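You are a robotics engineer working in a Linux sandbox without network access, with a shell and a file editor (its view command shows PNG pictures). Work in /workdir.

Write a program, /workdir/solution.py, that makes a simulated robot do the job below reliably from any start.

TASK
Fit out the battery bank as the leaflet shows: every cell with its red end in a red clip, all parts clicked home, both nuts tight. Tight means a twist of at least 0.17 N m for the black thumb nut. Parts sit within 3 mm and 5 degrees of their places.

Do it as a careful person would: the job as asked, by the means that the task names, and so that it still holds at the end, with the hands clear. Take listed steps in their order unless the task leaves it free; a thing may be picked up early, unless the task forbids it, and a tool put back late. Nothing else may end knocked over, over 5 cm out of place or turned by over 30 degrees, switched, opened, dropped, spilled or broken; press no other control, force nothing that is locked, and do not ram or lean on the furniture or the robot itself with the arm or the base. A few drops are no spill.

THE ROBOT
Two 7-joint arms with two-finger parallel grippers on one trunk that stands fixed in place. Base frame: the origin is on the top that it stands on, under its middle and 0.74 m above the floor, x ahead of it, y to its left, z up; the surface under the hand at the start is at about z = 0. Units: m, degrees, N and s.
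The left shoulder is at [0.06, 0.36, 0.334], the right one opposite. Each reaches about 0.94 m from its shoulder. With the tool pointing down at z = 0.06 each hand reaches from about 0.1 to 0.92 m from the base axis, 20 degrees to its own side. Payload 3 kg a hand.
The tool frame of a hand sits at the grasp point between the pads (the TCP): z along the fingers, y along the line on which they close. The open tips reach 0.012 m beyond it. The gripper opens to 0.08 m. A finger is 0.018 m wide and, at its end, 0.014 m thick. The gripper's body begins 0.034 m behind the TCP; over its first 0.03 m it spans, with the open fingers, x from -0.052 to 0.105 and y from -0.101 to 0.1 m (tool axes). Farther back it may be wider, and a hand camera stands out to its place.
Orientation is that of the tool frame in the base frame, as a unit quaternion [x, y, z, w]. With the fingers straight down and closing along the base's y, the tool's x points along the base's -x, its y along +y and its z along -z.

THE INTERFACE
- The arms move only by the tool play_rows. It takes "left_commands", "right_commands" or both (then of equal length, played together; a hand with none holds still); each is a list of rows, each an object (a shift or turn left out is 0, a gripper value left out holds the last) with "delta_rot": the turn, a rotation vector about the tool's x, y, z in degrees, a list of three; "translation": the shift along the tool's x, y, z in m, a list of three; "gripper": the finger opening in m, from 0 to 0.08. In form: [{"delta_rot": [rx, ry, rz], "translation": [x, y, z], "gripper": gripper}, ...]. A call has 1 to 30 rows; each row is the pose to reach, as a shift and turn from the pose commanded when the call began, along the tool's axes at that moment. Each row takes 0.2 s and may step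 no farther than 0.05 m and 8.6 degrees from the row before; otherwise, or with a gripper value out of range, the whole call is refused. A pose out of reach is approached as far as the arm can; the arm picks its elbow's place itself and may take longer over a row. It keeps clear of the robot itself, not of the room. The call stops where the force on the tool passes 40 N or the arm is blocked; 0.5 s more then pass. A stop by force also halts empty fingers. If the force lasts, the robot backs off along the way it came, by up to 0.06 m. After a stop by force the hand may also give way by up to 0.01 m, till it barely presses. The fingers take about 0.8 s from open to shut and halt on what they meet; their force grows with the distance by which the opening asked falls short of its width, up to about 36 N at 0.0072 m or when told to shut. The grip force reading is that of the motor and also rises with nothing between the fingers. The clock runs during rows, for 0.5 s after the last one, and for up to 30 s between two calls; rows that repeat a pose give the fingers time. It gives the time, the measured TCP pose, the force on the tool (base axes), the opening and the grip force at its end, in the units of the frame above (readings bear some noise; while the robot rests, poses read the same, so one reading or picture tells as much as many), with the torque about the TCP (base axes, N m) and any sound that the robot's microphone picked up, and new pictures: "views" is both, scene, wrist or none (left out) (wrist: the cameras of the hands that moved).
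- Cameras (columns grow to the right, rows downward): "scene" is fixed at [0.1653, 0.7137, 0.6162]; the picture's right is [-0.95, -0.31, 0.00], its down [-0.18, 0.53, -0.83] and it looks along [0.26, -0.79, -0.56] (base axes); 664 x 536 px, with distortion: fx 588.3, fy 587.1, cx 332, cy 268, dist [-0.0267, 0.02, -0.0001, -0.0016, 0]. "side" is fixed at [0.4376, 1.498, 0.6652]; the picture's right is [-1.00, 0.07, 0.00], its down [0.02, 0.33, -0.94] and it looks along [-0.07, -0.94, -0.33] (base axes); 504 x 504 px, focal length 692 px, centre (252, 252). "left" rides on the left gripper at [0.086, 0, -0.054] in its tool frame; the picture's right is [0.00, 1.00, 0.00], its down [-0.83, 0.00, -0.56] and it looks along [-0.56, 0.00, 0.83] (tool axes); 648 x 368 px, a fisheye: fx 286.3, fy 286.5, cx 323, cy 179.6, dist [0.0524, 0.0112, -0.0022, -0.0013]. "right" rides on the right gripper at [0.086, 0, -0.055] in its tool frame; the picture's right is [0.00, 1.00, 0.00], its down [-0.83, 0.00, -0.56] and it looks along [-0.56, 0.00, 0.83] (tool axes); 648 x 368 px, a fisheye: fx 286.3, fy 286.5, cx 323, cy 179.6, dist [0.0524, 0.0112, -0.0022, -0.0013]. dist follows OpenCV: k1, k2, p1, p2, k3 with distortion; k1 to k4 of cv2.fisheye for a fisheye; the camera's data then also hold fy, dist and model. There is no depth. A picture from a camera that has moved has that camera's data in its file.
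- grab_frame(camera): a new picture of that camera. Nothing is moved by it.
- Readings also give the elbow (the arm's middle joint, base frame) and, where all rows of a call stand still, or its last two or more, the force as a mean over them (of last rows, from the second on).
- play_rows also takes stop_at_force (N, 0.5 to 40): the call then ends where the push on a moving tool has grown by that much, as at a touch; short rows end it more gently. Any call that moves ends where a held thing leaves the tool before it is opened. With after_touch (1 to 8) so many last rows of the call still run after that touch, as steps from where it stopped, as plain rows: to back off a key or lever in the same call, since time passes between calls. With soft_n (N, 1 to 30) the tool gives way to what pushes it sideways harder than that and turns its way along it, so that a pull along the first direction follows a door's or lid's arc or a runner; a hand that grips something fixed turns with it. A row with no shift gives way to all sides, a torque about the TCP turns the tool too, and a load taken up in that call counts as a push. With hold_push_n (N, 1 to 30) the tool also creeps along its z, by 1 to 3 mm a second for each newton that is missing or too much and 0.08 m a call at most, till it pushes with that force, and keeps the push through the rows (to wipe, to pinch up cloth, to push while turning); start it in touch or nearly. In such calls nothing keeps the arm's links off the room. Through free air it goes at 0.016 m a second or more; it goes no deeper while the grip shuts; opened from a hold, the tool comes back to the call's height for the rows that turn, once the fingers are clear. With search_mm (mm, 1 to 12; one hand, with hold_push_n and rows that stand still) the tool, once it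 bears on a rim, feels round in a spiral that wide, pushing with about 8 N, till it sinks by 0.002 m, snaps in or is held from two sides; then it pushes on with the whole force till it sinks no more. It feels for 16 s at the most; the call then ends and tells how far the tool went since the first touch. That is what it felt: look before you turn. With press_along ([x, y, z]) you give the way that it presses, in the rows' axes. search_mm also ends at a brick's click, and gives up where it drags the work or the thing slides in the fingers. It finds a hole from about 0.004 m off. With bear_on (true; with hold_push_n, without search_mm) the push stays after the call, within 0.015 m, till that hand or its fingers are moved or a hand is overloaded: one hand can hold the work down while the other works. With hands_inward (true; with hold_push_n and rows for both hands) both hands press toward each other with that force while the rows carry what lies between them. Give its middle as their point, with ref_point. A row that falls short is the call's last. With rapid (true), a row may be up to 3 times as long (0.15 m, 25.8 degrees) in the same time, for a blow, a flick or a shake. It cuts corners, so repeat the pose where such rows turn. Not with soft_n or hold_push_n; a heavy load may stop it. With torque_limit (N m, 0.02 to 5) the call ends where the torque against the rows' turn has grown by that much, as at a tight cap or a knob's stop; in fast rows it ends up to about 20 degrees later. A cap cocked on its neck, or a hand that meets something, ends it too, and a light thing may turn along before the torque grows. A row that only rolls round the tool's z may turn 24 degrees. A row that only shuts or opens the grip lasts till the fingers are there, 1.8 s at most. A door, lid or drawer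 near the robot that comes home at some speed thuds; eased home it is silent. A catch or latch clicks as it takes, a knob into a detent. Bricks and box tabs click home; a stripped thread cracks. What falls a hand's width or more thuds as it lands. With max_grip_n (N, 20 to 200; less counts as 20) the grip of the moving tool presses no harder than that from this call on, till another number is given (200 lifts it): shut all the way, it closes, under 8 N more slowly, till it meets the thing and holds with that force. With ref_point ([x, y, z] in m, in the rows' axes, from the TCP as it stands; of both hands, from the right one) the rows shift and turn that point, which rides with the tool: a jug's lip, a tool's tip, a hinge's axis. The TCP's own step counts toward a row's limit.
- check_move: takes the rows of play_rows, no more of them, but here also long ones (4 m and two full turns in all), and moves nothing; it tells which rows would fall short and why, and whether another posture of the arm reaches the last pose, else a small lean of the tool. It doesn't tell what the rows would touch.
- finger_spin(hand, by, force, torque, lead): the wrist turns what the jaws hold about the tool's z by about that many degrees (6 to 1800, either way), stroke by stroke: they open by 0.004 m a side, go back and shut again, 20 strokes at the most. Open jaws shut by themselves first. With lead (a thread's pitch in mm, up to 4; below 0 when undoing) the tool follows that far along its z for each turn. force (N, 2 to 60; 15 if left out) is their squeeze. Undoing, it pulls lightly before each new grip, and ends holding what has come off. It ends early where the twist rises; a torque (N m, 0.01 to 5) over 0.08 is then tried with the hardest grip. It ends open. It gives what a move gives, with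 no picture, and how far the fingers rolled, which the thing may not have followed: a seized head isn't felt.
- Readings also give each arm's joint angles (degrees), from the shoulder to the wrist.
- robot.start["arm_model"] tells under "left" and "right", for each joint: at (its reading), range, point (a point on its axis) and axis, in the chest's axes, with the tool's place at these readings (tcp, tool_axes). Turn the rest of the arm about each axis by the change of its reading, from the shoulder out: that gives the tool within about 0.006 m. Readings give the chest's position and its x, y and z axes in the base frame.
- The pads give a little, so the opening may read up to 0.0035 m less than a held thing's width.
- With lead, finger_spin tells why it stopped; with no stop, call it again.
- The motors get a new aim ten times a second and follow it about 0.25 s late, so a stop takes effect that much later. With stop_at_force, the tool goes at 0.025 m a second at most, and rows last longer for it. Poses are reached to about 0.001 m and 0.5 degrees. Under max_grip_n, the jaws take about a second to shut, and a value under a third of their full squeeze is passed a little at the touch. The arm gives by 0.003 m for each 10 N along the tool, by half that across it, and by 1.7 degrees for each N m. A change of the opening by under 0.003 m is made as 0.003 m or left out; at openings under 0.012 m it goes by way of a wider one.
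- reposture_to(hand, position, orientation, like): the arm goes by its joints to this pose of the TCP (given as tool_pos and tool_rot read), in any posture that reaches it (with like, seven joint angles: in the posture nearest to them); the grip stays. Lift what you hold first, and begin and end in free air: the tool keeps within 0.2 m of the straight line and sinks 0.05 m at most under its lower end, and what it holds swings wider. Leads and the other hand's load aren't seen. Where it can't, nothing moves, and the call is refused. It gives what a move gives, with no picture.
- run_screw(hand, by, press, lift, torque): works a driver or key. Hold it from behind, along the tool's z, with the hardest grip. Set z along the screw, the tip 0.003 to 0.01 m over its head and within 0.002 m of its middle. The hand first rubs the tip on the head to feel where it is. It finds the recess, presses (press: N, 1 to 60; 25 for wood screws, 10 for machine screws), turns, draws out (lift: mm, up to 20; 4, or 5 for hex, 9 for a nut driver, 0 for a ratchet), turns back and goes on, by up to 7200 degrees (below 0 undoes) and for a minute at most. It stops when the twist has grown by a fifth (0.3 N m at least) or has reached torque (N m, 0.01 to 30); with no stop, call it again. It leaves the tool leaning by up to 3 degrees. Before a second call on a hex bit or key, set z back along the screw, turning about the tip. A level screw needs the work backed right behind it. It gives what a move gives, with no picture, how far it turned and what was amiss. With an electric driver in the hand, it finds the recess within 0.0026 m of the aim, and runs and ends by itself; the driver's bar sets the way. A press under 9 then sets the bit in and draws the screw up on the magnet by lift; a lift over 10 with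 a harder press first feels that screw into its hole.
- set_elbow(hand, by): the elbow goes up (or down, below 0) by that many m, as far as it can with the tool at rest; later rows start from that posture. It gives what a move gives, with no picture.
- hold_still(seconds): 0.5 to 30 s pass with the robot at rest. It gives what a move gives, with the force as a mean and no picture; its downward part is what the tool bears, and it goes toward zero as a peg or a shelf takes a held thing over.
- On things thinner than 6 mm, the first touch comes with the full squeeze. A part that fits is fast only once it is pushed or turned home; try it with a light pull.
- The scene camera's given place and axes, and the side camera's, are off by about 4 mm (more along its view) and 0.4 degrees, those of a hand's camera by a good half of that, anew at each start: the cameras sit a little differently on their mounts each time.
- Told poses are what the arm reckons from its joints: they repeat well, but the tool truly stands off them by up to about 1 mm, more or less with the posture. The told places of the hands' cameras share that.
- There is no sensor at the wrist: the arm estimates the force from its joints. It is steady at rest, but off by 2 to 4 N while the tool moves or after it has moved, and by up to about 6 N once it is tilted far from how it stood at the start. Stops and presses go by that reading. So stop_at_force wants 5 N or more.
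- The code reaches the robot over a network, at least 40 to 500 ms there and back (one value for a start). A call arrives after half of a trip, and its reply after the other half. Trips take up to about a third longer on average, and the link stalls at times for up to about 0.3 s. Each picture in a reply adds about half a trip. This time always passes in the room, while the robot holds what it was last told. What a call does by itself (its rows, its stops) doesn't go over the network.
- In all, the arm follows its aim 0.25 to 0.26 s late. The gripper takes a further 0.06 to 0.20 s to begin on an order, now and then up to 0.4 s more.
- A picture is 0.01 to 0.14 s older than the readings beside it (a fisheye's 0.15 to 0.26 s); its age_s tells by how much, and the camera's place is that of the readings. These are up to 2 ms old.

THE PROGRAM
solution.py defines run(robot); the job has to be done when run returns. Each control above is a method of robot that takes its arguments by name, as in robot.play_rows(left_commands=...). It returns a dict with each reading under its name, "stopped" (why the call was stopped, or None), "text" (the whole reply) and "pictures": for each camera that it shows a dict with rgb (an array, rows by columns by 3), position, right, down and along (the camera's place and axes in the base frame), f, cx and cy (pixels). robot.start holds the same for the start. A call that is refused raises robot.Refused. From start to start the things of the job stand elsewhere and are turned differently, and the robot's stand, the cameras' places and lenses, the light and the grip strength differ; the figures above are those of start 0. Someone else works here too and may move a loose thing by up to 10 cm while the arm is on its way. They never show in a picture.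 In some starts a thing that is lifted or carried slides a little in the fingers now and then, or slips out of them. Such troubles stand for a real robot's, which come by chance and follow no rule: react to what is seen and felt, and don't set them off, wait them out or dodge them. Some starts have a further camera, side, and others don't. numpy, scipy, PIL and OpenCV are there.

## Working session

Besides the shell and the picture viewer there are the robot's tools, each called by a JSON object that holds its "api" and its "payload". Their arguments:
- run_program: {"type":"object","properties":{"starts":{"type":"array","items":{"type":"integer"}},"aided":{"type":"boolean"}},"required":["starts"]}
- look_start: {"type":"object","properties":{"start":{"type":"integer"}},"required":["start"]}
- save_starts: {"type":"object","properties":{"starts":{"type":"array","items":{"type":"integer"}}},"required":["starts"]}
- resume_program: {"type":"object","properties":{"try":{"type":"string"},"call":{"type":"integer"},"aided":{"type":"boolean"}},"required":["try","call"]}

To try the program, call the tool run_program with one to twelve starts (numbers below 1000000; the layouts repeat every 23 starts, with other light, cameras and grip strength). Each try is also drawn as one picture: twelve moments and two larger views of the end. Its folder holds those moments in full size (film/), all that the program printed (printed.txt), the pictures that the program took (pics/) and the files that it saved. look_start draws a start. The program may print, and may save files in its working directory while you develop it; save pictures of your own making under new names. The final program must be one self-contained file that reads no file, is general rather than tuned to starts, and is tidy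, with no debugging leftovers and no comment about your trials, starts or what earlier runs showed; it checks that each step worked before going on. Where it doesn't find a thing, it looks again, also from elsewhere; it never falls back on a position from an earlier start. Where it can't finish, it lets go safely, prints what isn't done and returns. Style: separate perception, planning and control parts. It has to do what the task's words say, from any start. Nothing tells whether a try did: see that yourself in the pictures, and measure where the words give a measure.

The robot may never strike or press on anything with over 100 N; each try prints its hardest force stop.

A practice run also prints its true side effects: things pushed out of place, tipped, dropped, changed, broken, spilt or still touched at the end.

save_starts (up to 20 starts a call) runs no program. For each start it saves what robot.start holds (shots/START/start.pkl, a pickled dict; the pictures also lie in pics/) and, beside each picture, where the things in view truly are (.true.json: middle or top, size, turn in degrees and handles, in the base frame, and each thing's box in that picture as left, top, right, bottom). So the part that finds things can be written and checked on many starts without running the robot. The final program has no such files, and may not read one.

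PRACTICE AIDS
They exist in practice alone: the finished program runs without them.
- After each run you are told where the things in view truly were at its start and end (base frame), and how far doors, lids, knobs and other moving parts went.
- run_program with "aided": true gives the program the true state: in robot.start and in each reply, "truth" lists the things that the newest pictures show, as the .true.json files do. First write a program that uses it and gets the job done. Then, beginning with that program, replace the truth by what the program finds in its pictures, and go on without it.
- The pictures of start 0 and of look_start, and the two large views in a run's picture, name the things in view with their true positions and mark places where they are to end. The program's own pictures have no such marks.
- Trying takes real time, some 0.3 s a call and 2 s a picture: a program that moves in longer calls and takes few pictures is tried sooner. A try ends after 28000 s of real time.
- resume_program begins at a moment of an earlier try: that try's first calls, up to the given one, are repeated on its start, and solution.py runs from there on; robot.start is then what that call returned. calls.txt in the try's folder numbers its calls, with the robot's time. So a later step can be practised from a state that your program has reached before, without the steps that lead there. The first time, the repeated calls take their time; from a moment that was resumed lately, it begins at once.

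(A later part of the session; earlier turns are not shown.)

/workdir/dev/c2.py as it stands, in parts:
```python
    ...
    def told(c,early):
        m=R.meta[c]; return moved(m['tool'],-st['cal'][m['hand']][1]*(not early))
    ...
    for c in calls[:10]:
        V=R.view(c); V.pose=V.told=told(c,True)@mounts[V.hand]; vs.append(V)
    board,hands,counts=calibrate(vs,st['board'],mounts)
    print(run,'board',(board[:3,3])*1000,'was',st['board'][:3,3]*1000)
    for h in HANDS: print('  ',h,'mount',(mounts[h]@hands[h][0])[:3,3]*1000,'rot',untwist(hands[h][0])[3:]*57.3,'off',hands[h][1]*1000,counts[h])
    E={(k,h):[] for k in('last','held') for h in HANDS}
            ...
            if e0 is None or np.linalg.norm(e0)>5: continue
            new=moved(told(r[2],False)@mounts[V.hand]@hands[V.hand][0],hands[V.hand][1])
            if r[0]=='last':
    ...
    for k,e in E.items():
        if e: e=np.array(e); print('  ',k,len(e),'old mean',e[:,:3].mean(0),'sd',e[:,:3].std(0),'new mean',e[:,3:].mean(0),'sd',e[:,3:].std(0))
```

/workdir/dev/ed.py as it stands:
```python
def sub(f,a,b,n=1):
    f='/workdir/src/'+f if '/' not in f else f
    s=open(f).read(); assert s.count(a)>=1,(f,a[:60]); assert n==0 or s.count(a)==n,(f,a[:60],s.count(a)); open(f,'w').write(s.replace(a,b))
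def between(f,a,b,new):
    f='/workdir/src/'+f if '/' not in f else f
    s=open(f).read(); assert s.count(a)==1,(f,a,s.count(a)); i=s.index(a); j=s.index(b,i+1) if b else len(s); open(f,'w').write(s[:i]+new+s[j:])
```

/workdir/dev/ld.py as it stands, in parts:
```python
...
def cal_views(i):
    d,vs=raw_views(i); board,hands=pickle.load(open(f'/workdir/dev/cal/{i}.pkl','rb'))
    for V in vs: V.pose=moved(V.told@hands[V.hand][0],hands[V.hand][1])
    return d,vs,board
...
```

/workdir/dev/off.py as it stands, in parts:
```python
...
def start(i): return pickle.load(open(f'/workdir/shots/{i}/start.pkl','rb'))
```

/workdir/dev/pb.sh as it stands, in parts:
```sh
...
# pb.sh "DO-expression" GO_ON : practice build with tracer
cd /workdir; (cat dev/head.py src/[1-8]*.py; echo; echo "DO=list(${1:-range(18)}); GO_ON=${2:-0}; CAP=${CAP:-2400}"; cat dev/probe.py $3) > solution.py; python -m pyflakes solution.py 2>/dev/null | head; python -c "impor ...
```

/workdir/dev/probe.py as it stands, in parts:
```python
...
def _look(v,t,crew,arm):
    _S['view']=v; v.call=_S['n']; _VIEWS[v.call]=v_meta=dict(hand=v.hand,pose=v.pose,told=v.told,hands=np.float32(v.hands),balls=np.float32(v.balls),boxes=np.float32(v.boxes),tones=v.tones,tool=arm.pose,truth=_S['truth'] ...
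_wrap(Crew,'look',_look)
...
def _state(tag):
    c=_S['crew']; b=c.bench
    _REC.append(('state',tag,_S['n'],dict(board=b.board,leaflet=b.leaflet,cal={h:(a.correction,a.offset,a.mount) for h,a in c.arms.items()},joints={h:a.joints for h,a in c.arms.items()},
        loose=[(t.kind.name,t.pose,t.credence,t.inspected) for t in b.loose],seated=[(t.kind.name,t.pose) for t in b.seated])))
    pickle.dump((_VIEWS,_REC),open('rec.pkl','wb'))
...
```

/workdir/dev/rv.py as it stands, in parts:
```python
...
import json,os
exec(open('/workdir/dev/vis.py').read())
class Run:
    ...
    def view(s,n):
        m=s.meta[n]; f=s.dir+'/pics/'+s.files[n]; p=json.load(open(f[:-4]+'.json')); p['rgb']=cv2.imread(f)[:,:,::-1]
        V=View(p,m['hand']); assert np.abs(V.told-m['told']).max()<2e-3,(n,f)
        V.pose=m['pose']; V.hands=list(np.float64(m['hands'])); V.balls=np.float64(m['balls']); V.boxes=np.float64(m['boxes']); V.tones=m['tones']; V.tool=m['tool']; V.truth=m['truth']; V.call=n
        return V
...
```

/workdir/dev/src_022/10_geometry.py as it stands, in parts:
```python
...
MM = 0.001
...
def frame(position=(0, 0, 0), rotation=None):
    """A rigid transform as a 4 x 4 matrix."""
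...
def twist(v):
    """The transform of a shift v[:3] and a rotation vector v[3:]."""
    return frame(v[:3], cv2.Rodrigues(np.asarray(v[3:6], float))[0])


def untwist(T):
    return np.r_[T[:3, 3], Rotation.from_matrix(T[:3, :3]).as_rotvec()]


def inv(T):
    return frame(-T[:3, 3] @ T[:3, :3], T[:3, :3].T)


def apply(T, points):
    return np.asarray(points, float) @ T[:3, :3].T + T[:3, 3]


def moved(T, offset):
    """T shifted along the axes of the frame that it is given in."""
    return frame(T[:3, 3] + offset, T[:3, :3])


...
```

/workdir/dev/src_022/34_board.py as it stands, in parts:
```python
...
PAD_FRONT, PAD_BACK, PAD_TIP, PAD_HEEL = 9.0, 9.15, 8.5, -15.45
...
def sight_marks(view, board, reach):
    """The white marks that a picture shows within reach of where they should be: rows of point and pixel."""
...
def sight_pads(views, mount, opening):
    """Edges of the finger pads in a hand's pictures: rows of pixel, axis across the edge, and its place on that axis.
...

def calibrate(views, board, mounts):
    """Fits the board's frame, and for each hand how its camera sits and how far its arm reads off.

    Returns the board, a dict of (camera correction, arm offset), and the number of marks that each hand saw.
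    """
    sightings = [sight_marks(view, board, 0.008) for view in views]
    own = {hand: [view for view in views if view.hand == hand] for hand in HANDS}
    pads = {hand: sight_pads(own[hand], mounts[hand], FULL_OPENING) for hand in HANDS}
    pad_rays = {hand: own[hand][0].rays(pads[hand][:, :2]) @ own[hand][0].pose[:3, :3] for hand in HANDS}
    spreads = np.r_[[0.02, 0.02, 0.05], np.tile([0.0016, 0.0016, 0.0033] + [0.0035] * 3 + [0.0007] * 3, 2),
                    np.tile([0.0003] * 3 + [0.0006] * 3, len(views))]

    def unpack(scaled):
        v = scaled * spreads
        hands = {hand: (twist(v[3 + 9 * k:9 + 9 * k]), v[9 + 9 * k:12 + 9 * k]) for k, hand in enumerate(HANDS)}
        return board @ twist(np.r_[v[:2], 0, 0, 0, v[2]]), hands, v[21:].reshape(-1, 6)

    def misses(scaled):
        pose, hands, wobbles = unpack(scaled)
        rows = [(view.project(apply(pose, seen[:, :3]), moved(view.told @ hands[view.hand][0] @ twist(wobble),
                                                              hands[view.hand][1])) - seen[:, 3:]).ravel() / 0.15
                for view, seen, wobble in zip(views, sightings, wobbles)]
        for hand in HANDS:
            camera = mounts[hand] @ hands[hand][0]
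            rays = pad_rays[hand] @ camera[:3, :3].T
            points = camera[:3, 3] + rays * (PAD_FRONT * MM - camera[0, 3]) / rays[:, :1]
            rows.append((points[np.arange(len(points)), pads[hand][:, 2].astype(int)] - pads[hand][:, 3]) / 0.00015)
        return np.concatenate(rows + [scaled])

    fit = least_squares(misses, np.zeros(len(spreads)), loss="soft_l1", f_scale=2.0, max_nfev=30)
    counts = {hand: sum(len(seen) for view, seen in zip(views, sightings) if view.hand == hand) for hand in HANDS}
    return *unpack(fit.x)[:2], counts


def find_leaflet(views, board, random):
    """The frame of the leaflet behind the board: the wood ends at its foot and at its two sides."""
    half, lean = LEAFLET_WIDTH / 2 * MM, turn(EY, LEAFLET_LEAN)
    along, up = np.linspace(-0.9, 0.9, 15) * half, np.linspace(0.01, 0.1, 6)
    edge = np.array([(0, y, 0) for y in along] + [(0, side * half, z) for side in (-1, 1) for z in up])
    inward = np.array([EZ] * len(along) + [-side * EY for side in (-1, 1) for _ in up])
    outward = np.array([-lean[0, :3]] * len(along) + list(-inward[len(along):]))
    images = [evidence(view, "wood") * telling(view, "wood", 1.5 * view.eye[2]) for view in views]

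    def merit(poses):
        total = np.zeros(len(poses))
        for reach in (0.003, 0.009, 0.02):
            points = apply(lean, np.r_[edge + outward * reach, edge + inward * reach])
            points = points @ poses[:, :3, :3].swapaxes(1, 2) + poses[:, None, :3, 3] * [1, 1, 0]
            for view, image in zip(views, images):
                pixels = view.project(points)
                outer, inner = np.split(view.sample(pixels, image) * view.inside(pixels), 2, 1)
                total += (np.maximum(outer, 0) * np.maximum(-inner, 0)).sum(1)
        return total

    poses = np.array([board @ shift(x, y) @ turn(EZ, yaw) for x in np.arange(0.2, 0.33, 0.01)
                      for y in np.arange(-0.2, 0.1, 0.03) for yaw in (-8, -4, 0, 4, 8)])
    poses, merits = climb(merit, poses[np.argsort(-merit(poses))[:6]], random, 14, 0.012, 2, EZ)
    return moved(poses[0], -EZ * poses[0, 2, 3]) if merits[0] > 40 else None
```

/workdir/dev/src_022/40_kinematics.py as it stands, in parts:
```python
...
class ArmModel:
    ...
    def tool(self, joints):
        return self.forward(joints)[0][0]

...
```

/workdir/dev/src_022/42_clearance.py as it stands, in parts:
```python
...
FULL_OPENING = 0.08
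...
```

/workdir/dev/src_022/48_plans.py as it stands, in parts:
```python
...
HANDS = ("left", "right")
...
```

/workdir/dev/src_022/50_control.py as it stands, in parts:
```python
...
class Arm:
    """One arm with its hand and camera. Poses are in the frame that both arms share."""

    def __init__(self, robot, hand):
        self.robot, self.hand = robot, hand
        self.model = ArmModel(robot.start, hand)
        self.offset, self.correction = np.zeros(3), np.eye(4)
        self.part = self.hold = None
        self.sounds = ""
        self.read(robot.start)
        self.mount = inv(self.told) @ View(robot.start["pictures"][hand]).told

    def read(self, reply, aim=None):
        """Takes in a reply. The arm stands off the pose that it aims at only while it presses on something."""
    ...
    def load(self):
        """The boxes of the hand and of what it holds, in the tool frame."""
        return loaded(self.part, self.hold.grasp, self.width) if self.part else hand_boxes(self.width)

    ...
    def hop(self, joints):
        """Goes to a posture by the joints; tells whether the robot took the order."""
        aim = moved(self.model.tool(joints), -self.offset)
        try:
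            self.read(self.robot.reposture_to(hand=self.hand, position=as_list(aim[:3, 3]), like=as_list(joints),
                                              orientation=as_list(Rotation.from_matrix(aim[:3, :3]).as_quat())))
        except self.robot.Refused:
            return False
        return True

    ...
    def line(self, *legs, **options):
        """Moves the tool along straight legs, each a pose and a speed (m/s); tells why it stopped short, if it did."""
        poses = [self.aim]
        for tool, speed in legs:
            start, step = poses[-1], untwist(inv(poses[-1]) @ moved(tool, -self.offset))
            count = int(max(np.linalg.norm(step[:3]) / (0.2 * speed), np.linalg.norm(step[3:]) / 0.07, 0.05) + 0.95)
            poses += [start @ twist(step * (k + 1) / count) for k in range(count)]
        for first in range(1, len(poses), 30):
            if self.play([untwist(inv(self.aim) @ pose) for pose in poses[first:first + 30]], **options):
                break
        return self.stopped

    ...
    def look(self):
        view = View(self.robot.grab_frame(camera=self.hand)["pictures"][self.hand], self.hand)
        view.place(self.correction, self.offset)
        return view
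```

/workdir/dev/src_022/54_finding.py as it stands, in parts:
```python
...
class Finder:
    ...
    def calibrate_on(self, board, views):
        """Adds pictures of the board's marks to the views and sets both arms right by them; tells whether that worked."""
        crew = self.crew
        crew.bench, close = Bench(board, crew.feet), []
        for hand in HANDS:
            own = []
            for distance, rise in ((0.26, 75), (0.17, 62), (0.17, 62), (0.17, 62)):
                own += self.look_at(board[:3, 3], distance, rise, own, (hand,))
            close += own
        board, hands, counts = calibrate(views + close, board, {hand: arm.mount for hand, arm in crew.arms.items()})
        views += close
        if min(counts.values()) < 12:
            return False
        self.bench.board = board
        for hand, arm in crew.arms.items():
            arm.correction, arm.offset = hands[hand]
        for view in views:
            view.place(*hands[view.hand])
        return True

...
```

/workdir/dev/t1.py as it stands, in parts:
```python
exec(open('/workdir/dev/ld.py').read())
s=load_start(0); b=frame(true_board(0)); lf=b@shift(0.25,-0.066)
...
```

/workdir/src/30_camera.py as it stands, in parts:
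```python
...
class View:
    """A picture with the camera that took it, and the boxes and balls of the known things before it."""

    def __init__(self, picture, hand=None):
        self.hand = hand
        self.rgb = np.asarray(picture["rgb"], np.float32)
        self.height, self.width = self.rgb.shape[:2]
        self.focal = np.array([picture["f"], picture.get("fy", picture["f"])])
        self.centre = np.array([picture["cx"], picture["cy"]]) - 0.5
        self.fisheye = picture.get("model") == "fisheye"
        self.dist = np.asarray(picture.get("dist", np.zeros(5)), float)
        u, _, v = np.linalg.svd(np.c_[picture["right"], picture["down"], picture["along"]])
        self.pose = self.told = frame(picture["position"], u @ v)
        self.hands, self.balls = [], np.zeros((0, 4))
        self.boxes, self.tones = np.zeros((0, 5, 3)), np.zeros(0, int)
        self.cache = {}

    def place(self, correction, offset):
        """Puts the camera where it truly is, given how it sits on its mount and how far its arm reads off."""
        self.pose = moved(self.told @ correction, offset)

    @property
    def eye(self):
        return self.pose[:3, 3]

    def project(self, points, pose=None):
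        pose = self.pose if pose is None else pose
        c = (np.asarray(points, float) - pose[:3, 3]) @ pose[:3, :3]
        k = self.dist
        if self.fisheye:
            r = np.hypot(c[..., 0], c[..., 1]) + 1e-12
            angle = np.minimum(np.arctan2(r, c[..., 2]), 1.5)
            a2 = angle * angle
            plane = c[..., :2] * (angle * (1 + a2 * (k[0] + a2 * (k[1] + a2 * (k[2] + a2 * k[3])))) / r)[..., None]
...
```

```bash
cd /workdir; python - <<'E'
import sys; sys.path.insert(0,'/workdir/dev')
from ed import *
between('34_board.py','def calibrate(views','def find_leaflet','''def calibrate(views, board, mounts):
    """Fits the board's frame and how each camera sits on its hand; also counts the marks that each hand saw."""
    sightings = [sight_marks(view, board, 0.008) for view in views]
    own = {hand: [view for view in views if view.hand == hand] for hand in HANDS}
    pads = {hand: sight_pads(own[hand], mounts[hand], FULL_OPENING) for hand in HANDS}
    pad_rays = {hand: own[hand][0].rays(pads[hand][:, :2]) @ own[hand][0].pose[:3, :3] for hand in HANDS}
    spreads = np.r_[[0.02, 0.02, 0.05], np.tile([0.0022, 0.0022, 0.0035] + [0.0035] * 3, 2),
                    np.tile([0.0003] * 3 + [0.0006] * 3, len(views))]

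    def unpack(scaled):
        v = scaled * spreads
        cameras = {hand: mounts[hand] @ twist(change) for hand, change in zip(HANDS, v[3:15].reshape(2, 6))}
        return board @ twist(np.r_[v[:2], 0, 0, 0, v[2]]), cameras, v[15:].reshape(-1, 6)

    def misses(scaled):
        pose, cameras, wobbles = unpack(scaled)
        rows = [(view.project(apply(pose, seen[:, :3]), view.tool @ cameras[view.hand] @ twist(wobble)) - seen[:, 3:]).ravel() / 0.15
                for view, seen, wobble in zip(views, sightings, wobbles)]
        for hand, camera in cameras.items():
            rays = pad_rays[hand] @ camera[:3, :3].T
            points = camera[:3, 3] + rays * (PAD_FRONT * MM - camera[0, 3]) / rays[:, :1]
            rows.append((points[np.arange(len(points)), pads[hand][:, 2].astype(int)] - pads[hand][:, 3]) / 0.00015)
        return np.concatenate(rows + [scaled])

    fit = least_squares(misses, np.zeros(len(spreads)), loss="soft_l1", f_scale=2.0, max_nfev=30)
    counts = {hand: sum(len(seen) for view, seen in zip(views, sightings) if view.hand == hand) for hand in HANDS}
    return *unpack(fit.x)[:2], counts


''')
sub('30_camera.py','''    def __init__(self, picture, hand=None):
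        self.hand = hand
''','''    def __init__(self, picture, hand=None, tool=None):
        self.hand, self.tool = hand, tool
''')
sub('30_camera.py','self.pose = self.told = frame(','self.pose = frame(')
between('30_camera.py','    def place(self, correction, offset):','    @property\n    def eye','')
sub('50_control.py','''        self.offset, self.correction = np.zeros(3), np.eye(4)
''','')
sub('50_control.py','"""One arm with its hand and camera. Poses are in the frame that both arms share."""','"""One arm with its hand and camera."""')
sub('50_control.py','self.mount = inv(self.told) @ View(robot.start["pictures"][hand]).told','self.mount = inv(self.pose) @ View(robot.start["pictures"][hand]).pose')
sub('50_control.py','''    @property
    def pose(self):
        return moved(self.told, self.offset)

''','')
sub('50_control.py','self.told','self.pose',0)
sub('50_control.py','aim = moved(self.model.tool(joints), -self.offset)','aim = self.model.tool(joints)')
sub('50_control.py','moved(tool, -self.offset)','tool')
sub('50_control.py','''        view = View(self.robot.grab_frame(camera=self.hand)["pictures"][self.hand], self.hand)
        view.place(self.correction, self.offset)
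''','''        view = View(self.read(self.robot.grab_frame(camera=self.hand))["pictures"][self.hand], self.hand, self.pose)
        view.pose = view.tool @ self.mount
''')
sub('54_finding.py','board, hands, counts = calibrate','board, mounts, counts = calibrate')
sub('54_finding.py','arm.correction, arm.offset = hands[hand]','arm.mount = mounts[hand]')
sub('54_finding.py','view.place(*hands[view.hand])','view.pose = view.tool @ mounts[view.hand]')
sub('dev/probe.py',"told=v.told,","told=None,")
sub('dev/probe.py',"cal={h:(a.correction,a.offset,a.mount)","cal={h:(np.eye(4),np.zeros(3),a.mount)")
sub('dev/rv.py',"; assert np.abs(V.told-m['told']).max()<2e-3,(n,f)","; assert np.abs(V.pose-m['pose'])[:3,3].max()<9e-3,(n,f)")
sub('dev/ld.py',"V.pose=moved(V.told@","V.pose=moved(V.pose@")
sub('dev/c2.py',"V.pose=V.told=told(c,True)@mounts[V.hand]","V.tool=told(c,True); V.pose=V.tool@mounts[V.hand]")
sub('dev/c2.py',"print('  ',h,'mount',(mounts[h]@hands[h][0])[:3,3]*1000,'rot',untwist(hands[h][0])[3:]*57.3,'off',hands[h][1]*1000,counts[h])","print('  ',h,'mount',hands[h][:3,3]*1000,counts[h])")
sub('dev/c2.py',"new=moved(told(r[2],False)@mounts[V.hand]@hands[V.hand][0],hands[V.hand][1])","new=told(r[2],False)@hands[V.hand]")
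sub('dev/c2.py',"'old mean',e[:,:3].mean(0),'sd',e[:,:3].std(0),","")
E
cd dev; python c2.py 023_start37 023_start32 > /tmp/a.txt 2>&1 & python c2.py 023_start35 023_start26 > /tmp/b.txt 2>&1; wait; cat /tmp/a.txt /tmp/b.txt; python - <<'E'
import pickle
s=pickle.load(open('/workdir/shots/0/start.pkl','rb')); print([k for k in s])
E
grep -n "grab_frame" ../runs/023_start37/calls.txt | head -2; grep -rn "grab_frame" x.py e*.py | head -5 | cut -c1-200
```

```text
023_start37 board [ 343.49 -447.81    0.04] was [ 343.61 -448.47    0.04]
   left mount [ 83.67  -0.35 -54.66] 21
   right mount [ 85.     0.47 -53.31] 15
   ('last', 'left') 9 new mean [ 0.49 -0.56  0.39] sd [0.36 0.47 0.4 ]
   ('last', 'right') 13 new mean [-0.18  0.14  0.02] sd [0.43 0.65 0.25]
   ('held', 'left') 7 new mean [ 0.37 -0.03  0.24] sd [0.26 0.45 0.45]
   ('held', 'right') 20 new mean [-0.33  0.48  1.5 ] sd [0.59 1.   1.07]
023_start32 board [ 342.95 -447.68    0.04] was [ 343.34 -448.03    0.04]
   left mount [ 88.56  -1.05 -59.03] 21
   right mount [ 83.65  -2.31 -53.91] 15
   ('last', 'left') 14 new mean [-0.03  0.14 -0.02] sd [0.37 0.53 0.21]
   ('last', 'right') 30 new mean [-0.12 -0.01  0.03] sd [0.52 0.55 0.28]
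   ('held', 'left') 32 new mean [-0.09  0.05 -0.08] sd [0.37 1.05 0.77]
   ('held', 'right') 36 new mean [-0.37  0.87  0.8 ] sd [0.79 1.06 1.4 ]
023_start35 board [342.73 -47.98  -0.04] was [342.09 -48.2   -0.04]
   left mount [ 87.21  -0.5  -55.65] 23
   right mount [ 83.63  -1.32 -54.94] 20
   ('last', 'left') 10 new mean [ 0.06 -0.18  0.1 ] sd [0.59 0.85 0.28]
   ('last', 'right') 24 new mean [-0.2   0.17  0.05] sd [0.53 0.53 0.24]
   ('held', 'left') 10 new mean [ 0.09 -0.39  0.47] sd [0.59 0.7  0.69]
   ('held', 'right') 21 new mean [0.08 0.1  0.53] sd [0.84 0.92 0.67]
023_start26 board [ 343.32 -347.68    0.  ] was [ 343.76 -347.23    0.  ]
   left mount [ 86.8   -0.13 -56.62] 18
   right mount [ 87.33  -0.93 -56.92] 15
   ('last', 'left') 14 new mean [0.09 0.18 0.01] sd [0.46 0.32 0.19]
   ('last', 'right') 19 new mean [ 0.13  0.13 -0.05] sd [0.6  0.51 0.17]
   ('held', 'left') 22 new mean [ 0.3  -0.2  -0.67] sd [0.59 1.12 1.54]
   ('held', 'right') 17 new mean [ 0.34 -0.41  0.02] sd [0.77 0.7  0.83]
['stopped', 'text', 'time', 'left_tool_pos', 'left_tool_rot', 'left_ft_force', 'left_wrist_torque', 'left_width', 'left_gripper_force', 'left_joint angles', 'left_elbow', 'right_tool_pos', 'right_tool_rot', 'right_ft_force', 'right_wrist_torque', 'right_width', 'right_gripper_force', 'right_joint angles', 'right_elbow', 'chest position', 'chest axes', 'pictures', 'arm_model']
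4:4 8.8 s grab_frame
6:6 11.8 s grab_frame
x.py:29:        r=s.r.grab_frame(camera=cam or s.h); r['pose']=s.pose; pickle.dump(r,open(name+'.pkl','wb')); return r
e2.py:8:    g=robot.grab_frame
e2.py:13:    robot.grab_frame=grab
```

```bash
cd /workdir; python - <<'E'
import pickle,glob
f=glob.glob('runs/006_start0/P*.pkl')[0]; r=pickle.load(open(f,'rb')); print({k:(v if k not in('pictures','text') else '') for k,v in r.items()}); print(r.get('text'))
E
for s in 32 37; do grep -n -B3 "TROUBLE.*stopped on its way" runs/023_start$s/log.txt | grep "stopped'" | sed -e "s/array(//; s/'//g; s/  */ /g; s/\[ /[/g" | cut -c1-220; done;  grep -n -B3 "TROUBLE.*stopped on its way" runs/023_start35/log.txt | grep "stopped'"| sed -e "s/array(//; s/'//g; s/  */ /g; s/\[ /[/g" | cut -c1-220
```

```text
{'stopped': None, 'text': '', 'taken': '', 'truth': [{'name': 'cell cover', 'centre': [0.493, 0.03, 0.011], 'size': [0.212, 0.104, 0.022], 'yaw': -90.0, 'tilt': 0, 'foot_top_z': [0.0, 0.022]}, {'name': 'yellow fuse', 'centre': [0.311, -0.406, 0.005], 'size': [0.009, 0.029, 0.032], 'yaw': -95.0, 'tilt': 90, 'foot_top_z': [0.0, 0.009]}, {'name': 'green fuse', 'centre': [0.563, -0.164, 0.005], 'size': [0.009, 0.029, 0.032], 'yaw': 48.0, 'tilt': 90, 'foot_top_z': [0.0, 0.009]}, {'name': 'orange fuse', 'centre': [0.531, -0.245, 0.005], 'size': [0.009, 0.029, 0.032], 'yaw': -10.0, 'tilt': 90, 'foot_top_z': [0.0, 0.009]}, {'name': 'blue fuse', 'centre': [0.492, -0.172, 0.005], 'size': [0.009, 0.029, 0.032], 'yaw': 50.0, 'tilt': 90, 'foot_top_z': [0.0, 0.009]}, {'name': 'black relay', 'centre': [0.438, -0.107, 0.014], 'size': [0.028, 0.028, 0.036], 'yaw': 52.0, 'tilt': 90, 'foot_top_z': [0.0, 0.028]}, {'name': 'purple relay', 'centre': [0.142, 0.051, 0.014], 'size': [0.028, 0.028, 0.036], 'yaw':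 -137.0, 'tilt': 90, 'foot_top_z': [0.0, 0.028]}, {'name': 'volt meter', 'centre': [0.286, -0.182, 0.014], 'size': [0.048, 0.026, 0.028], 'yaw': 178.0, 'tilt': 0, 'foot_top_z': [0.0, 0.028]}, {'name': 'charging module', 'centre': [0.162, -0.257, 0.015], 'size': [0.04, 0.026, 0.03], 'yaw': -14.0, 'tilt': 0, 'foot_top_z': [0.0, 0.03]}, {'name': 'isolator link', 'centre': [0.601, -0.261, 0.008], 'size': [0.016, 0.03, 0.04], 'yaw': -162.0, 'tilt': 96, 'foot_top_z': [-0.002, 0.018]}, {'name': 'battery cell', 'centre': [0.262, 0.245, 0.018], 'size': [0.069, 0.021, 0.021], 'yaw': -90.0, 'tilt': 4, 'foot_top_z': [0.007, 0.03]}, {'name': 'battery cell', 'centre': [0.3, 0.245, 0.018], 'size': [0.069, 0.021, 0.021], 'yaw': 90.0, 'tilt': 4, 'foot_top_z': [0.007, 0.03]}, {'name': 'battery cell', 'centre': [0.34, 0.245, 0.018], 'size': [0.069, 0.021, 0.021], 'yaw': -90.0, 'tilt': 4, 'foot_top_z': [0.007, 0.03]}, {'name': 'battery cell', 'centre': [0.378, 0.245, 0.018], 'size': [0.069, 0.021, 0.021], 'yaw': -90.0, 'tilt': 4, 'foot_top_z': [0.007, 0.03]}, {'name': 'battery cell', 'centre': [0.416, 0.245, 0.018], 'size': [0.069, 0.021, 0.021], 'yaw': 90.0, 'tilt': 4, 'foot_top_z': [0.007, 0.03]}, {'name': 'battery cell', 'centre': [0.54, 0.168, 0.011], 'size': [0.069, 0.021, 0.021], 'yaw': -4.0, 'tilt': 0, 'foot_top_z': [0.0, 0.021]}], 'pictures': ''}
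taken
386- #374 1012 play l {n: 7, d: [-0.4, 3.2, -50.4])} p [-3.2 94.1 67. ] f [1.1 -0.8 0.2] w 22.7 {stopped: the force on the tool passed its limit at 40 N (the readings are from }
388- #375 1014 repo l p [-3.6 93.5 71.4] f [-0.4 0.2 0.6] w 22.7 [67 60 3 63 -2 57 -96] {stopped: the force on the tool passed its limit at 44 N (the readings are from , stopped (left hand): the force on the tool passed 
392- #377 1017 repo l p [-0.6 94.8 97.3] f [-0.2 -1. 2.4] w 0.0 [66 57 4 66 -4 57 -132] {stopped: the held thing left the tool; the commanded pose is now the measured o, stopped (left hand): the held thing left the tool;
425- #417 1108 play l {n: 7, d: [0.4, 0.1, -50. ])} p [1.2 94.1 64.5] f [-0.7 -1.6 2.6] w 23.1 {stopped: the force on the tool passed its limit at 56 N (the readings are from }
427- #418 1110 repo l p [0.9 94.5 64.8] f [1.5 -8.8 -0.9] w 23.1 [68 61 1 62 -2 57 83] {stopped: the force on the tool passed its limit at 58 N (the readings are from , stopped (left hand): the force on the tool passed i
431- #420 1112 repo l p [0.1 94.1 64.9] f [-0.4 -3.1 0.3] w 22.7 [68 61 1 62 -1 58 64] {stopped: the force on the tool passed its limit at 47 N (the readings are from , stopped (left hand): the force on the tool passed i
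435- #422 1116 repo l p [2. 94.3 64.3] f [-0.8 0.7 0.2] w 22.7 [67 61 1 62 1 58 68] {stopped: the force on the tool passed its limit at 57 N (the readings are from , stopped (left hand): the force on the tool passed its 
439- #424 1120 repo l p [2.1 94.3 64.2] f [-0.6 0.4 0.4] w 22.7 [67 61 1 63 0 57 67] {stopped: the force on the tool passed its limit at 43 N (the readings are from , stopped (left hand): the force on the tool passed its
443- #426 1124 repo l p [2.2 94.3 64.2] f [-1.1 1.1 1.3] w 22.7 [67 61 2 62 0 57 66] {stopped: the force on the tool passed its limit at 43 N (the readings are from , stopped (left hand): the force on the tool passed its
447- #428 1128 repo l p [2.2 94.3 64.2] f [-2. -0.8 -0.1] w 22.7 [67 61 1 62 0 57 66] {stopped: the force on the tool passed its limit at 40 N (the readings are from , stopped (left hand): the force on the tool passed it
690- #649 1578 repo l p [-80.5 79.6 55.2] f [-3.1 0.2 3.9] w 28.3 [44 60 34 87 -46 25 -168] {stopped: the force on the tool passed its limit at 40 N (the readings are from , stopped (left hand): the force on the tool pas
694- #651 1582 repo l p [-79.5 82.9 65.2] f [1.1 -1.5 2.1] w 28.3 [42 59 37 87 -41 29 -168] {stopped: the force on the tool passed its limit at 44 N (the readings are from , stopped (left hand): the force on the tool pas
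911- #822 2221 repo r p [-2.9 99. 66.2] f [-9.9 3.6 21.5] w 22.7 [76 2 -63 173 44 7 -151] {stopped: the force on the tool passed its limit at 49 N (the readings are from , stopped (right hand): the force on the tool pass
917- #826 2227 repo r p [-2.7 99.6 66.4] f [-4.2 -1.6 1.3] w 22.7 [75 1 -64 173 43 9 -147] {stopped: the force on the tool passed its limit at 56 N (the readings are from , stopped (right hand): the force on the tool pas
921- #828 2231 repo r p [-2.7 99.6 66.7] f [-4.1 -2.4 2.4] w 22.7 [74 1 -63 173 44 9 -148] {stopped: the force on the tool passed its limit at 40 N (the readings are from , stopped (right hand): the force on the tool pas
925- #830 2234 repo r p [-2.8 100.8 68.1] f [-8.9 1.3 16.2] w 22.7 [73 -1 -64 173 40 10 -143] {stopped: the force on the tool passed its limit at 52 N (the readings are from , stopped (right hand): the force on the tool 
929- #832 2239 repo r p [-3.4 102.5 67.9] f [-5.9 4.5 4.8] w 22.7 [71 -2 -64 173 34 10 -140] {stopped: the force on the tool passed its limit at 56 N (the readings are from , stopped (right hand): the force on the tool p
933- #834 2243 repo r p [2.8 116.1 74.1] f [-0.4 3. 6.8] w 0.0 [68 -4 -62 172 30 13 -128] {stopped: the force on the tool passed its limit at 40 N (the readings are from , stopped (right hand): the force on the tool pass
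985- #902 2384 play l {n: 7, d: [-0.5, 2.6, -50. ])} p [-1.7 94.3 68.5] f [0.7 -1. -0.9] w 22.7 {stopped: the force on the tool passed its limit at 40 N (the readings are from }
987- #903 2386 repo l p [-3.9 95.7 75.6] f [-0.4 0.3 -0.3] w 22.7 [65 59 5 64 -5 58 -130] {stopped: the force on the tool passed its limit at 40 N (the readings are from , stopped (left hand): the force on the tool passe
991- #905 2389 repo l p [-1.1 94.9 97.8] f [0.7 0.2 1.3] w 0.0 [63 57 9 65 -9 58 -160] {stopped: the held thing left the tool; the commanded pose is now the measured o, stopped (left hand): the held thing left the tool; 
1018- #938 2459 play l {n: 7, d: [0.5, -1.9, -49.9])} p [-2.7 95. 70.9] f [-1.9 1.4 -0.1] w 22.7 {stopped: the force on the tool passed its limit at 46 N (the readings are from }
1020- #939 2461 repo l p [-4.4 94.5 77.4] f [0.5 1.5 1.5] w 22.3 [69 60 0 63 0 59 62] {stopped: the force on the tool passed its limit at 40 N (the readings are from , stopped (left hand): the force on the tool passed it
811- #781 1454 repo r p [-444.2 -55.6 755.6] f [-0.5 -1.1 2.5] w 79.5 [59 -49 49 95 -34 109 89] {stopped: the force on the tool passed its limit at 40 N (the readings are from , stopped (right hand): the force on the too
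```

```bash
cd /workdir; python - <<'E'
import sys; sys.path.insert(0,'/workdir/dev')
from ed import *
sub('50_control.py','View(self.read(self.robot.grab_frame(camera=self.hand))["pictures"]','View(self.robot.grab_frame(camera=self.hand)["pictures"]')
E
sed -n 800,816p runs/023_start35/log.txt | sed -e "s/array(//; s/'//g; s/  */ /g; s/\[ /[/g" | cut -c1-170; cat src/44_routes.py src/42_clearance.py
```

```text
 #772 1402 repo r p [-178.9 -460.7 100.4] f [1.2 0.9 1.6] w 19.1 [4 14 -29 158 -22 73 -13] 
 #774 1413 repo r p [-22.4 -422.3 471.4] f [-0.6 -1.1 1.4] w 19.1 [-8 -40 -12 132 -2 103 17] 
 #775 1420 repo r p [-385.8 -173.7 671. ] f [-0.6 -0.7 0.3] w 19.1 [52 53 149 93 -7 162 -99] 
 #776 1428 repo r p [-411.9 -425.2 336.5] f [-0.4 0. 1.2] w 19.1 [53 51 140 160 11 102 4] 
inspect orange fuse [-248.2 -421. 4.5] -> orange fuse [-248.7 -421.3 4.5] cr 1.09 lead 290 flat 1 err [-1. -1.2 -0.5] tilt 90/90 15.8s view 777
plan orange fuse 84 None 5.1s
plan orange fuse 88 None 0.0s
drag (right, np.float64(55.0), np.float64(0.08), [-72., 16., 19., 168., -50., 57., 32.]), array([27. , -7.2, 0. ])) 7.7s
 #778 1444 play r {grip: 80.0} p [-412.1 -425.1 336.5] f [-0.5 -0.1 1.1] w 79.5 
 #779 1450 repo r p [-594.7 -101.6 292.5] f [-0.2 -1.5 3.3] w 79.5 [43 -11 98 122 10 102 42] 
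 #780 1452 repo r p [-659.6 -34.8 664.3] f [-1.1 -2.3 0. ] w 79.5 [55 -36 80 82 -31 108 109] 
 #781 1454 repo r p [-444.2 -55.6 755.6] f [-0.5 -1.1 2.5] w 79.5 [59 -49 49 95 -34 109 89] {stopped: the force on the tool passed its limit at 40 N (the readings are fro
TROUBLE the right arm was stopped on its way
 #782 1456 repo r p [-424.6 -103.4 826.7] f [-1.5 -1.2 0.3] w 79.5 [73 -36 50 88 -62 126 89] 
 #783 1459 repo r p [86.6 -249.2 514.4] f [-0.1 -0.9 1.1] w 79.5 [11 -35 12 129 -27 86 54] 
 #784 1461 repo r p [-183.7 -457.2 123.7] f [0. 0.7 -0.1] w 79.5 [-15 -5 -21 166 -24 70 39] 
 #786 1465 repo r p [-167. -430.2 159.3] f [-0.6 0.4 -0.1] w 79.5 [4 -2 -32 159 -15 86 -81] 


# How far the hand may move for one degree of each joint (m), and the seconds that a degree costs.
LEVERS = np.radians([0.7, 0.7, 0.5, 0.5, 0.25, 0.25, 0.13])
PACE = np.array([1.0, 1.0, 1.0, 1.0, 0.7, 0.7, 0.6]) / 25


def effort(a, b):
    """A measure of how long the arm takes from one posture to another."""
    steps = np.abs(np.subtract(b, a)) * PACE
    return steps.max(-1) + 0.15 * steps.sum(-1)


class Router:
    """Finds a way through free air as postures to be passed on straight lines in joint space."""

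    def __init__(self, space, load, start, goal, room, random):
        self.space, self.load, self.ends, self.room = space, load, np.array([start, goal]), room
        self.end_room = space.room(self.ends, load) - 0.002
        self.random = random

    def free(self, joints):
        """Whether all these postures have room; near its ends a way may have as little as they have."""
        away = np.abs(joints[:, None] - self.ends) @ LEVERS
        wanted = np.minimum((self.end_room + 0.08 * away).min(1), self.room)
        return (self.space.room(joints, self.load) >= wanted).all()

    def clear(self, a, b):
        line = np.linspace(a, b, int(np.abs(b - a) @ LEVERS / 0.025) + 3)[1:]
        return self.free(line[len(line) // 2 % 7::7]) and self.free(line)

    def route(self, straight=True):
        start, goal = self.ends
        way = [start, goal] if straight and self.clear(start, goal) else self.over_one() or self.grown()
        return way and self.hops(way)

    def over_one(self):
        """A way over one posture, drawn from the middle of the straight way toward the ready posture."""
        start, goal = self.ends
        middles = start + (goal - start) * self.random.random((60, 1))
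        pull = self.random.random((60, 1)) * np.array([0.3, 1, 1, 1, 0.7, 0.7, 0])
        middles += (READY - middles) * pull + self.random.normal(size=(60, 7)) * 12
        middles = middles[self.space.model.spare(middles) > 6]
        middles = middles[self.space.room(middles, self.load) > 1.5 * self.room]
        for middle in sorted(middles, key=lambda q: effort(start, q) + effort(q, goal))[:25]:
            if self.clear(start, middle) and self.clear(middle, goal):
                return [start, middle, goal]
        return None

    def grown(self):
        """A way found by two random trees that grow toward each other."""
        trees = [[[self.ends[0]]], [[self.ends[1]]]]
        low, high = self.space.model.limits.T

        def grow(tree, target, limit):
            branch = min(tree, key=lambda way: effort(way[-1], target))
            tip = branch[-1] + (target - branch[-1]) * min(1, limit / (effort(branch[-1], target) + 1e-9))
            if not self.clear(branch[-1], tip):
                return None
            tree.append(branch + [tip])
            return tree[-1]

        for attempt in range(400):
            side = attempt % 2
            centre = READY if attempt % 3 == 0 else trees[side][self.random.integers(len(trees[side]))][-1]
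            target = np.clip(centre + self.random.normal(size=7) * 35, low + 6, high - 6)
            mine = grow(trees[side], target, np.exp(self.random.uniform(-1.6, 1)))
            other = mine and grow(trees[1 - side], mine[-1], np.inf)
            if other:
                return self.shortened((mine + other[-2::-1])[::1 - 2 * side])
        return None

    def shortened(self, way):
        kept, at = [way[0]], 0
        while at < len(way) - 1:
            at = next(k for k in range(len(way) - 1, at, -1) if k == at + 1 or self.clear(way[at], way[k]))
            kept.append(way[at])
        return kept

    def hops(self, way):
        """The way's postures after the first, with more put in where the tool would swing wide or dip."""
        hops = []
        for a, b in zip(way, way[1:]):
            points = self.space.model.forward(np.linspace(a, b, 13))[0][:, :3, 3]
            swing = np.linalg.norm(points - np.linspace(points[0], points[-1], 13), axis=1).max()
            if swing > 0.15 or points[:, 2].min() < points[[0, -1], 2].min() - 0.03:
                hops += self.hops([a, (a + b) / 2, b])
            else:
                hops.append(b)
        return hops


FINGER_REACH = 0.012
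FULL_OPENING = 0.08
# The hand in its tool frame (mm): x, y and z spans, and the room that each piece wants round it.
# The fingers' pieces are given for one finger, with y from its pad.
HAND_PIECES = (((-19, 19), (-101, 101), (-60, -34), 4), ((-24, 24), (-101, 101), (-96, -55), 4),
               ((-54, -20), (-20, 20), (-88, -37), 4), ((72, 110), (-18, 18), (-82, -42), 4),
               ((20, 80), (-10, 10), (-100, -60), 4))
FINGER_PIECES = (((-9, 9), (0, 14), (-7, 12), 0), ((-9, 9), (2, 20), (-15, -7), 0.5),
                 ((-10.5, 10.5), (2, 26), (-34, -15), 0.5))
# The gaps that the robot keeps: between links, from a hand to its own arm or a column, and from a hand to the other arm.
LINK_GUARD, OWN_GUARD, OTHER_GUARD = 0.022, 0.020, 0.028
# The camera pole between the arms (base frame, mm).
POLE = [box_mm(np.eye(4), (-48, 48), (-48, 48), (0, 90)), box_mm(np.eye(4), (-112, 72), (-38, 38), (80, 115)),
        box_mm(shift(z=0.1) @ turn(EY, -12), (-28, 28), (-28, 28), (0, 560))]


def hand_boxes(opening, grown=True):
    """The hand's boxes in its tool frame for one or many openings, as a rule grown by the room that they want."""
    spans = np.array([piece[:3] for piece in HAND_PIECES + FINGER_PIECES * 2], float) * MM
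    room = np.array([piece[3] for piece in HAND_PIECES + FINGER_PIECES * 2]) * MM * grown
    side = np.repeat([0, 1, -1], [len(HAND_PIECES), len(FINGER_PIECES), len(FINGER_PIECES)])
    boxes = np.zeros(np.shape(opening) + (len(spans), 5, 3))
    boxes[..., :3, :] = np.eye(3)
    boxes[..., 3, :] = spans.mean(2)
    boxes[..., 3, 1] = side * (boxes[..., 3, 1] + np.asarray(opening)[..., None] / 2)
    boxes[..., 4, :] = np.diff(spans)[..., 0] / 2 + room[:, None]
    return boxes


def placed(boxes, frames):
    """Boxes (m, 5, 3) or (n, m, 5, 3) carried by frames (n, 4, 4)."""
    boxes = np.broadcast_to(boxes, (len(frames),) + np.shape(boxes)[-3:])
    out = boxes @ frames[:, None, :3, :3].swapaxes(-1, -2)
    out[..., 3, :] += frames[:, None, :3, 3]
    out[..., 4, :] = boxes[..., 4, :]
    return out


def point_gaps(points, boxes):
    """The distance from each point (..., 3) to each box (m, 5, 3); below 0 inside it."""
    axes = boxes[:, :3].reshape(-1, 3)
    local = (points @ axes.T).reshape(points.shape[:-1] + (len(boxes), 3))
    over = np.abs(local - np.einsum("mij,mj->mi", boxes[:, :3], boxes[:, 3])) - boxes[:, 4]
    return np.sqrt((np.maximum(over, 0) ** 2).sum(-1)) + np.minimum(over.max(-1), 0)


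def box_gaps(a, b):
    """For pairs of boxes: the widest gap along any separating axis; below 0 where they overlap."""
    R = a[:, :3] @ b[:, :3].swapaxes(1, 2)
    size = np.abs(R)
    t = np.einsum("nij,nj->ni", a[:, :3], b[:, 3] - a[:, 3])
    ha, hb = a[:, 4], b[:, 4]
    faces_a = np.abs(t) - ha - np.einsum("nij,nj->ni", size, hb)
    faces_b = np.abs(np.einsum("nij,ni->nj", R, t)) - hb - np.einsum("nij,ni->nj", size, ha)
    p, q = [1, 2, 0], [2, 0, 1]
    edges = (np.abs(t[:, q, None] * R[:, p] - t[:, p, None] * R[:, q])
             - ha[:, p, None] * size[:, q] - ha[:, q, None] * size[:, p]
             - hb[:, None, p] * size[:, :, q] - hb[:, None, q] * size[:, :, p])
    length = np.sqrt(np.maximum(1 - R ** 2, 0))
    edges = np.where(length > 0.05, edges / np.maximum(length, 0.05), -1)
    return np.maximum(np.maximum(faces_a.max(1), faces_b.max(1)), edges.max((1, 2)))


def least_gaps(movers, fixed, enough=0.03):
    """For each set of boxes (n, k, 5, 3): its least gap to any fixed box, up to the gap that is enough."""
    gaps = np.full(len(movers), enough)
    if len(fixed) and len(movers):
        reach, middle = np.linalg.norm(movers[..., 4, :], axis=-1), movers[..., 3, :].mean((0, 1))
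        fixed = fixed[point_gaps(middle, fixed) < (np.linalg.norm(movers[..., 3, :] - middle, axis=-1) + reach).max() + enough]
        row, piece, other = np.nonzero(point_gaps(movers[..., 3, :], fixed) - reach[..., None] < enough)
        np.minimum.at(gaps, row, box_gaps(movers[row, piece], fixed[other]))
    return gaps


def floor_gaps(movers):
    """For each set of boxes: the height of its lowest corner."""
    return (movers[..., 3, 2] - (np.abs(movers[..., :3, 2]) * movers[..., 4, :]).sum(-1)).min(-1)


def ball_gaps(movers, centres, radii):
    """For each set of boxes (n, k, 5, 3): its least gap to balls (m, 3) or to its own balls (n, m, 3)."""
    local = (centres[..., None, :, :] - movers[..., 3:4, :]) @ movers[..., :3, :].swapaxes(-1, -2)
    over = np.maximum(np.abs(local) - movers[..., 4:5, :], 0)
    return (np.sqrt((over ** 2).sum(-1)) - radii).min((1, 2))


def foot_boxes(model):
    under = frame(model.shoulder * [1, 1, 0])
    return [box_mm(under, (-155, 20), (-96, 96), (0, 22)), box_mm(under, (0, 60), (-62, 62), (0, 22))]


class Space:
    """What one arm has to keep clear of: boxes, its own column and the balls of the other arm.

    Room beyond the guards that the robot keeps anyway counts several times over.
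    """

    LINK_ROOM = 0.008
    hand_guard = OWN_GUARD
    MOVING = ArmModel.LINK >= 2
    COLUMN = (ArmModel.LINK <= 1) & (ArmModel.BALLS[:, 3] < -100)
    TRUNK, FOREARM = ArmModel.LINK <= 2, ArmModel.LINK >= 5
    BEHIND_WRIST = (ArmModel.LINK <= 4) | ((ArmModel.LINK == 5) & (ArmModel.BALLS[:, 3] < -60))

    def __init__(self, model, boxes, balls=np.zeros((0, 4))):
        self.model = model
        self.balls = np.r_[np.c_[model.forward(READY)[1][0], model.RADIUS][self.COLUMN], balls]
        self.other_balls = balls
        self.boxes = np.array(list(boxes) + POLE + foot_boxes(model))
        tops = self.boxes[:, 3, 2] + (np.abs(self.boxes[:, :3, 2]) * self.boxes[:, 4]).sum(1)
        self.tall = self.boxes[tops > 0.045]

    def beside(self, model, joints, load):
        """This space with another arm standing in it; load is that arm's boxes in its tool frame."""
        tools, balls = model.forward(joints)
        space = Space(self.model, list(placed(load, tools)[0]) + foot_boxes(model), np.c_[balls[0], model.RADIUS])
        space.balls[-len(model.RADIUS):, 3] += (OTHER_GUARD - OWN_GUARD) * ~self.COLUMN
        space.boxes, space.tall = np.r_[self.boxes, space.boxes], np.r_[self.tall, space.tall]
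        return space

    def tight(self):
        """This space without the margin on the robot's own guard, for slow straight moves that may fall short."""
        space = copy.copy(self)
        space.hand_guard = OWN_GUARD - 0.005
        return space

    def hand_room(self, tools, load, enough=0.03):
        """The clearance of a hand's boxes (in its tool frame) at each of the tool frames."""
        movers = placed(load, tools)
        room = np.minimum(least_gaps(movers, self.boxes, enough), floor_gaps(movers))
        return np.minimum(room, 2 * (ball_gaps(movers, self.balls[:, :3], self.balls[:, 3]) - self.hand_guard))

    def link_room(self, joints, load):
        """The clearance of the arm's links, and of the hand from the arm itself, for each posture."""
        tools, balls = self.model.forward(joints)
        radius = self.model.RADIUS
        centres, size = balls[:, self.MOVING], radius[self.MOVING]
        room = (np.minimum(point_gaps(centres, self.tall).min(2), centres[..., 2] - 0.045) - size).min(1) - self.LINK_ROOM
        apart = np.linalg.norm(balls[:, self.TRUNK, None] - balls[:, None, self.FOREARM], axis=-1)
        gaps = (apart - radius[self.TRUNK, None] - radius[self.FOREARM]).min((1, 2))
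        if len(self.other_balls):
            apart = np.linalg.norm(centres[:, :, None] - self.other_balls[:, :3], axis=-1)
            gaps = np.minimum(gaps, (apart - size[:, None] - self.other_balls[:, 3]).min((1, 2)))
        own = ball_gaps(placed(load, tools), balls[:, self.BEHIND_WRIST], radius[self.BEHIND_WRIST])
        return np.min([room, 4 * (gaps - LINK_GUARD), 2 * (own - self.hand_guard)], 0)

    def room(self, joints, load):
        return np.minimum(self.link_room(joints, load), self.hand_room(self.model.forward(joints)[0], load))


def surroundings(board, leaflet):
    """The boxes of the walls, of the things nearby and of the leaflet, or of all the room that it may stand in."""
    half = LEAFLET_WIDTH / 2 + 5
    boxes = [box_mm(board, *zone) for zone in KEEP_OUT]
    if leaflet is None:
        stand = board @ shift(0.225, -0.05) @ turn(EY, LEAFLET_LEAN)
        return boxes + [box_mm(stand, (-3, 160), (-half - 110, half + 110), (0, LEAFLET_HEIGHT + 4))]
    return boxes + [box_mm(leaflet, (0, 160), (-half, half), (0, 6)),
                    box_mm(leaflet @ turn(EY, LEAFLET_LEAN), (-3, 14), (-half, half), (0, LEAFLET_HEIGHT + 4))]
```

```bash
cd /workdir; grep -n -A6 "^KEEP_OUT" src/22_parts.py; python - <<'E'
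import cv2,numpy as np,glob
f=sorted(glob.glob('/workdir/runs/023_start35/film/*')); print([x.split('/')[-1] for x in f])
a=cv2.imread('/workdir/start0/pics/000_side.png'); b=cv2.imread(f[9]); b=cv2.resize(b,(int(b.shape[1]*504/b.shape[0]),504))
cv2.imwrite('/workdir/view/a.png',np.hstack([a,b]))
E
```

```text
105:KEEP_OUT = [((402, 900), (-900, 1500), (0, 1500)), ((-700, 900), (-900, -590), (0, 1500)),
106-            ((-108, 188), (297, 1500), (0, 95)), ((230, 410), (355, 1500), (0, 310)), ((-900, -375), (-600, 1500), (-20, 1))]
107-# The leaflet's frame lies at the middle of its foot, with x toward its back.
108-LEAFLET_WIDTH, LEAFLET_HEIGHT, LEAFLET_LEAN = 425, 308, 20
['00_0s.png', '01_39s.png', '02_117s.png', '03_173s.png', '04_242s.png', '05_376s.png', '06_518s.png', '07_952s.png', '08_1118s.png', '09_1310s.png', '10_1615s.png', '11_1888s.png']
```

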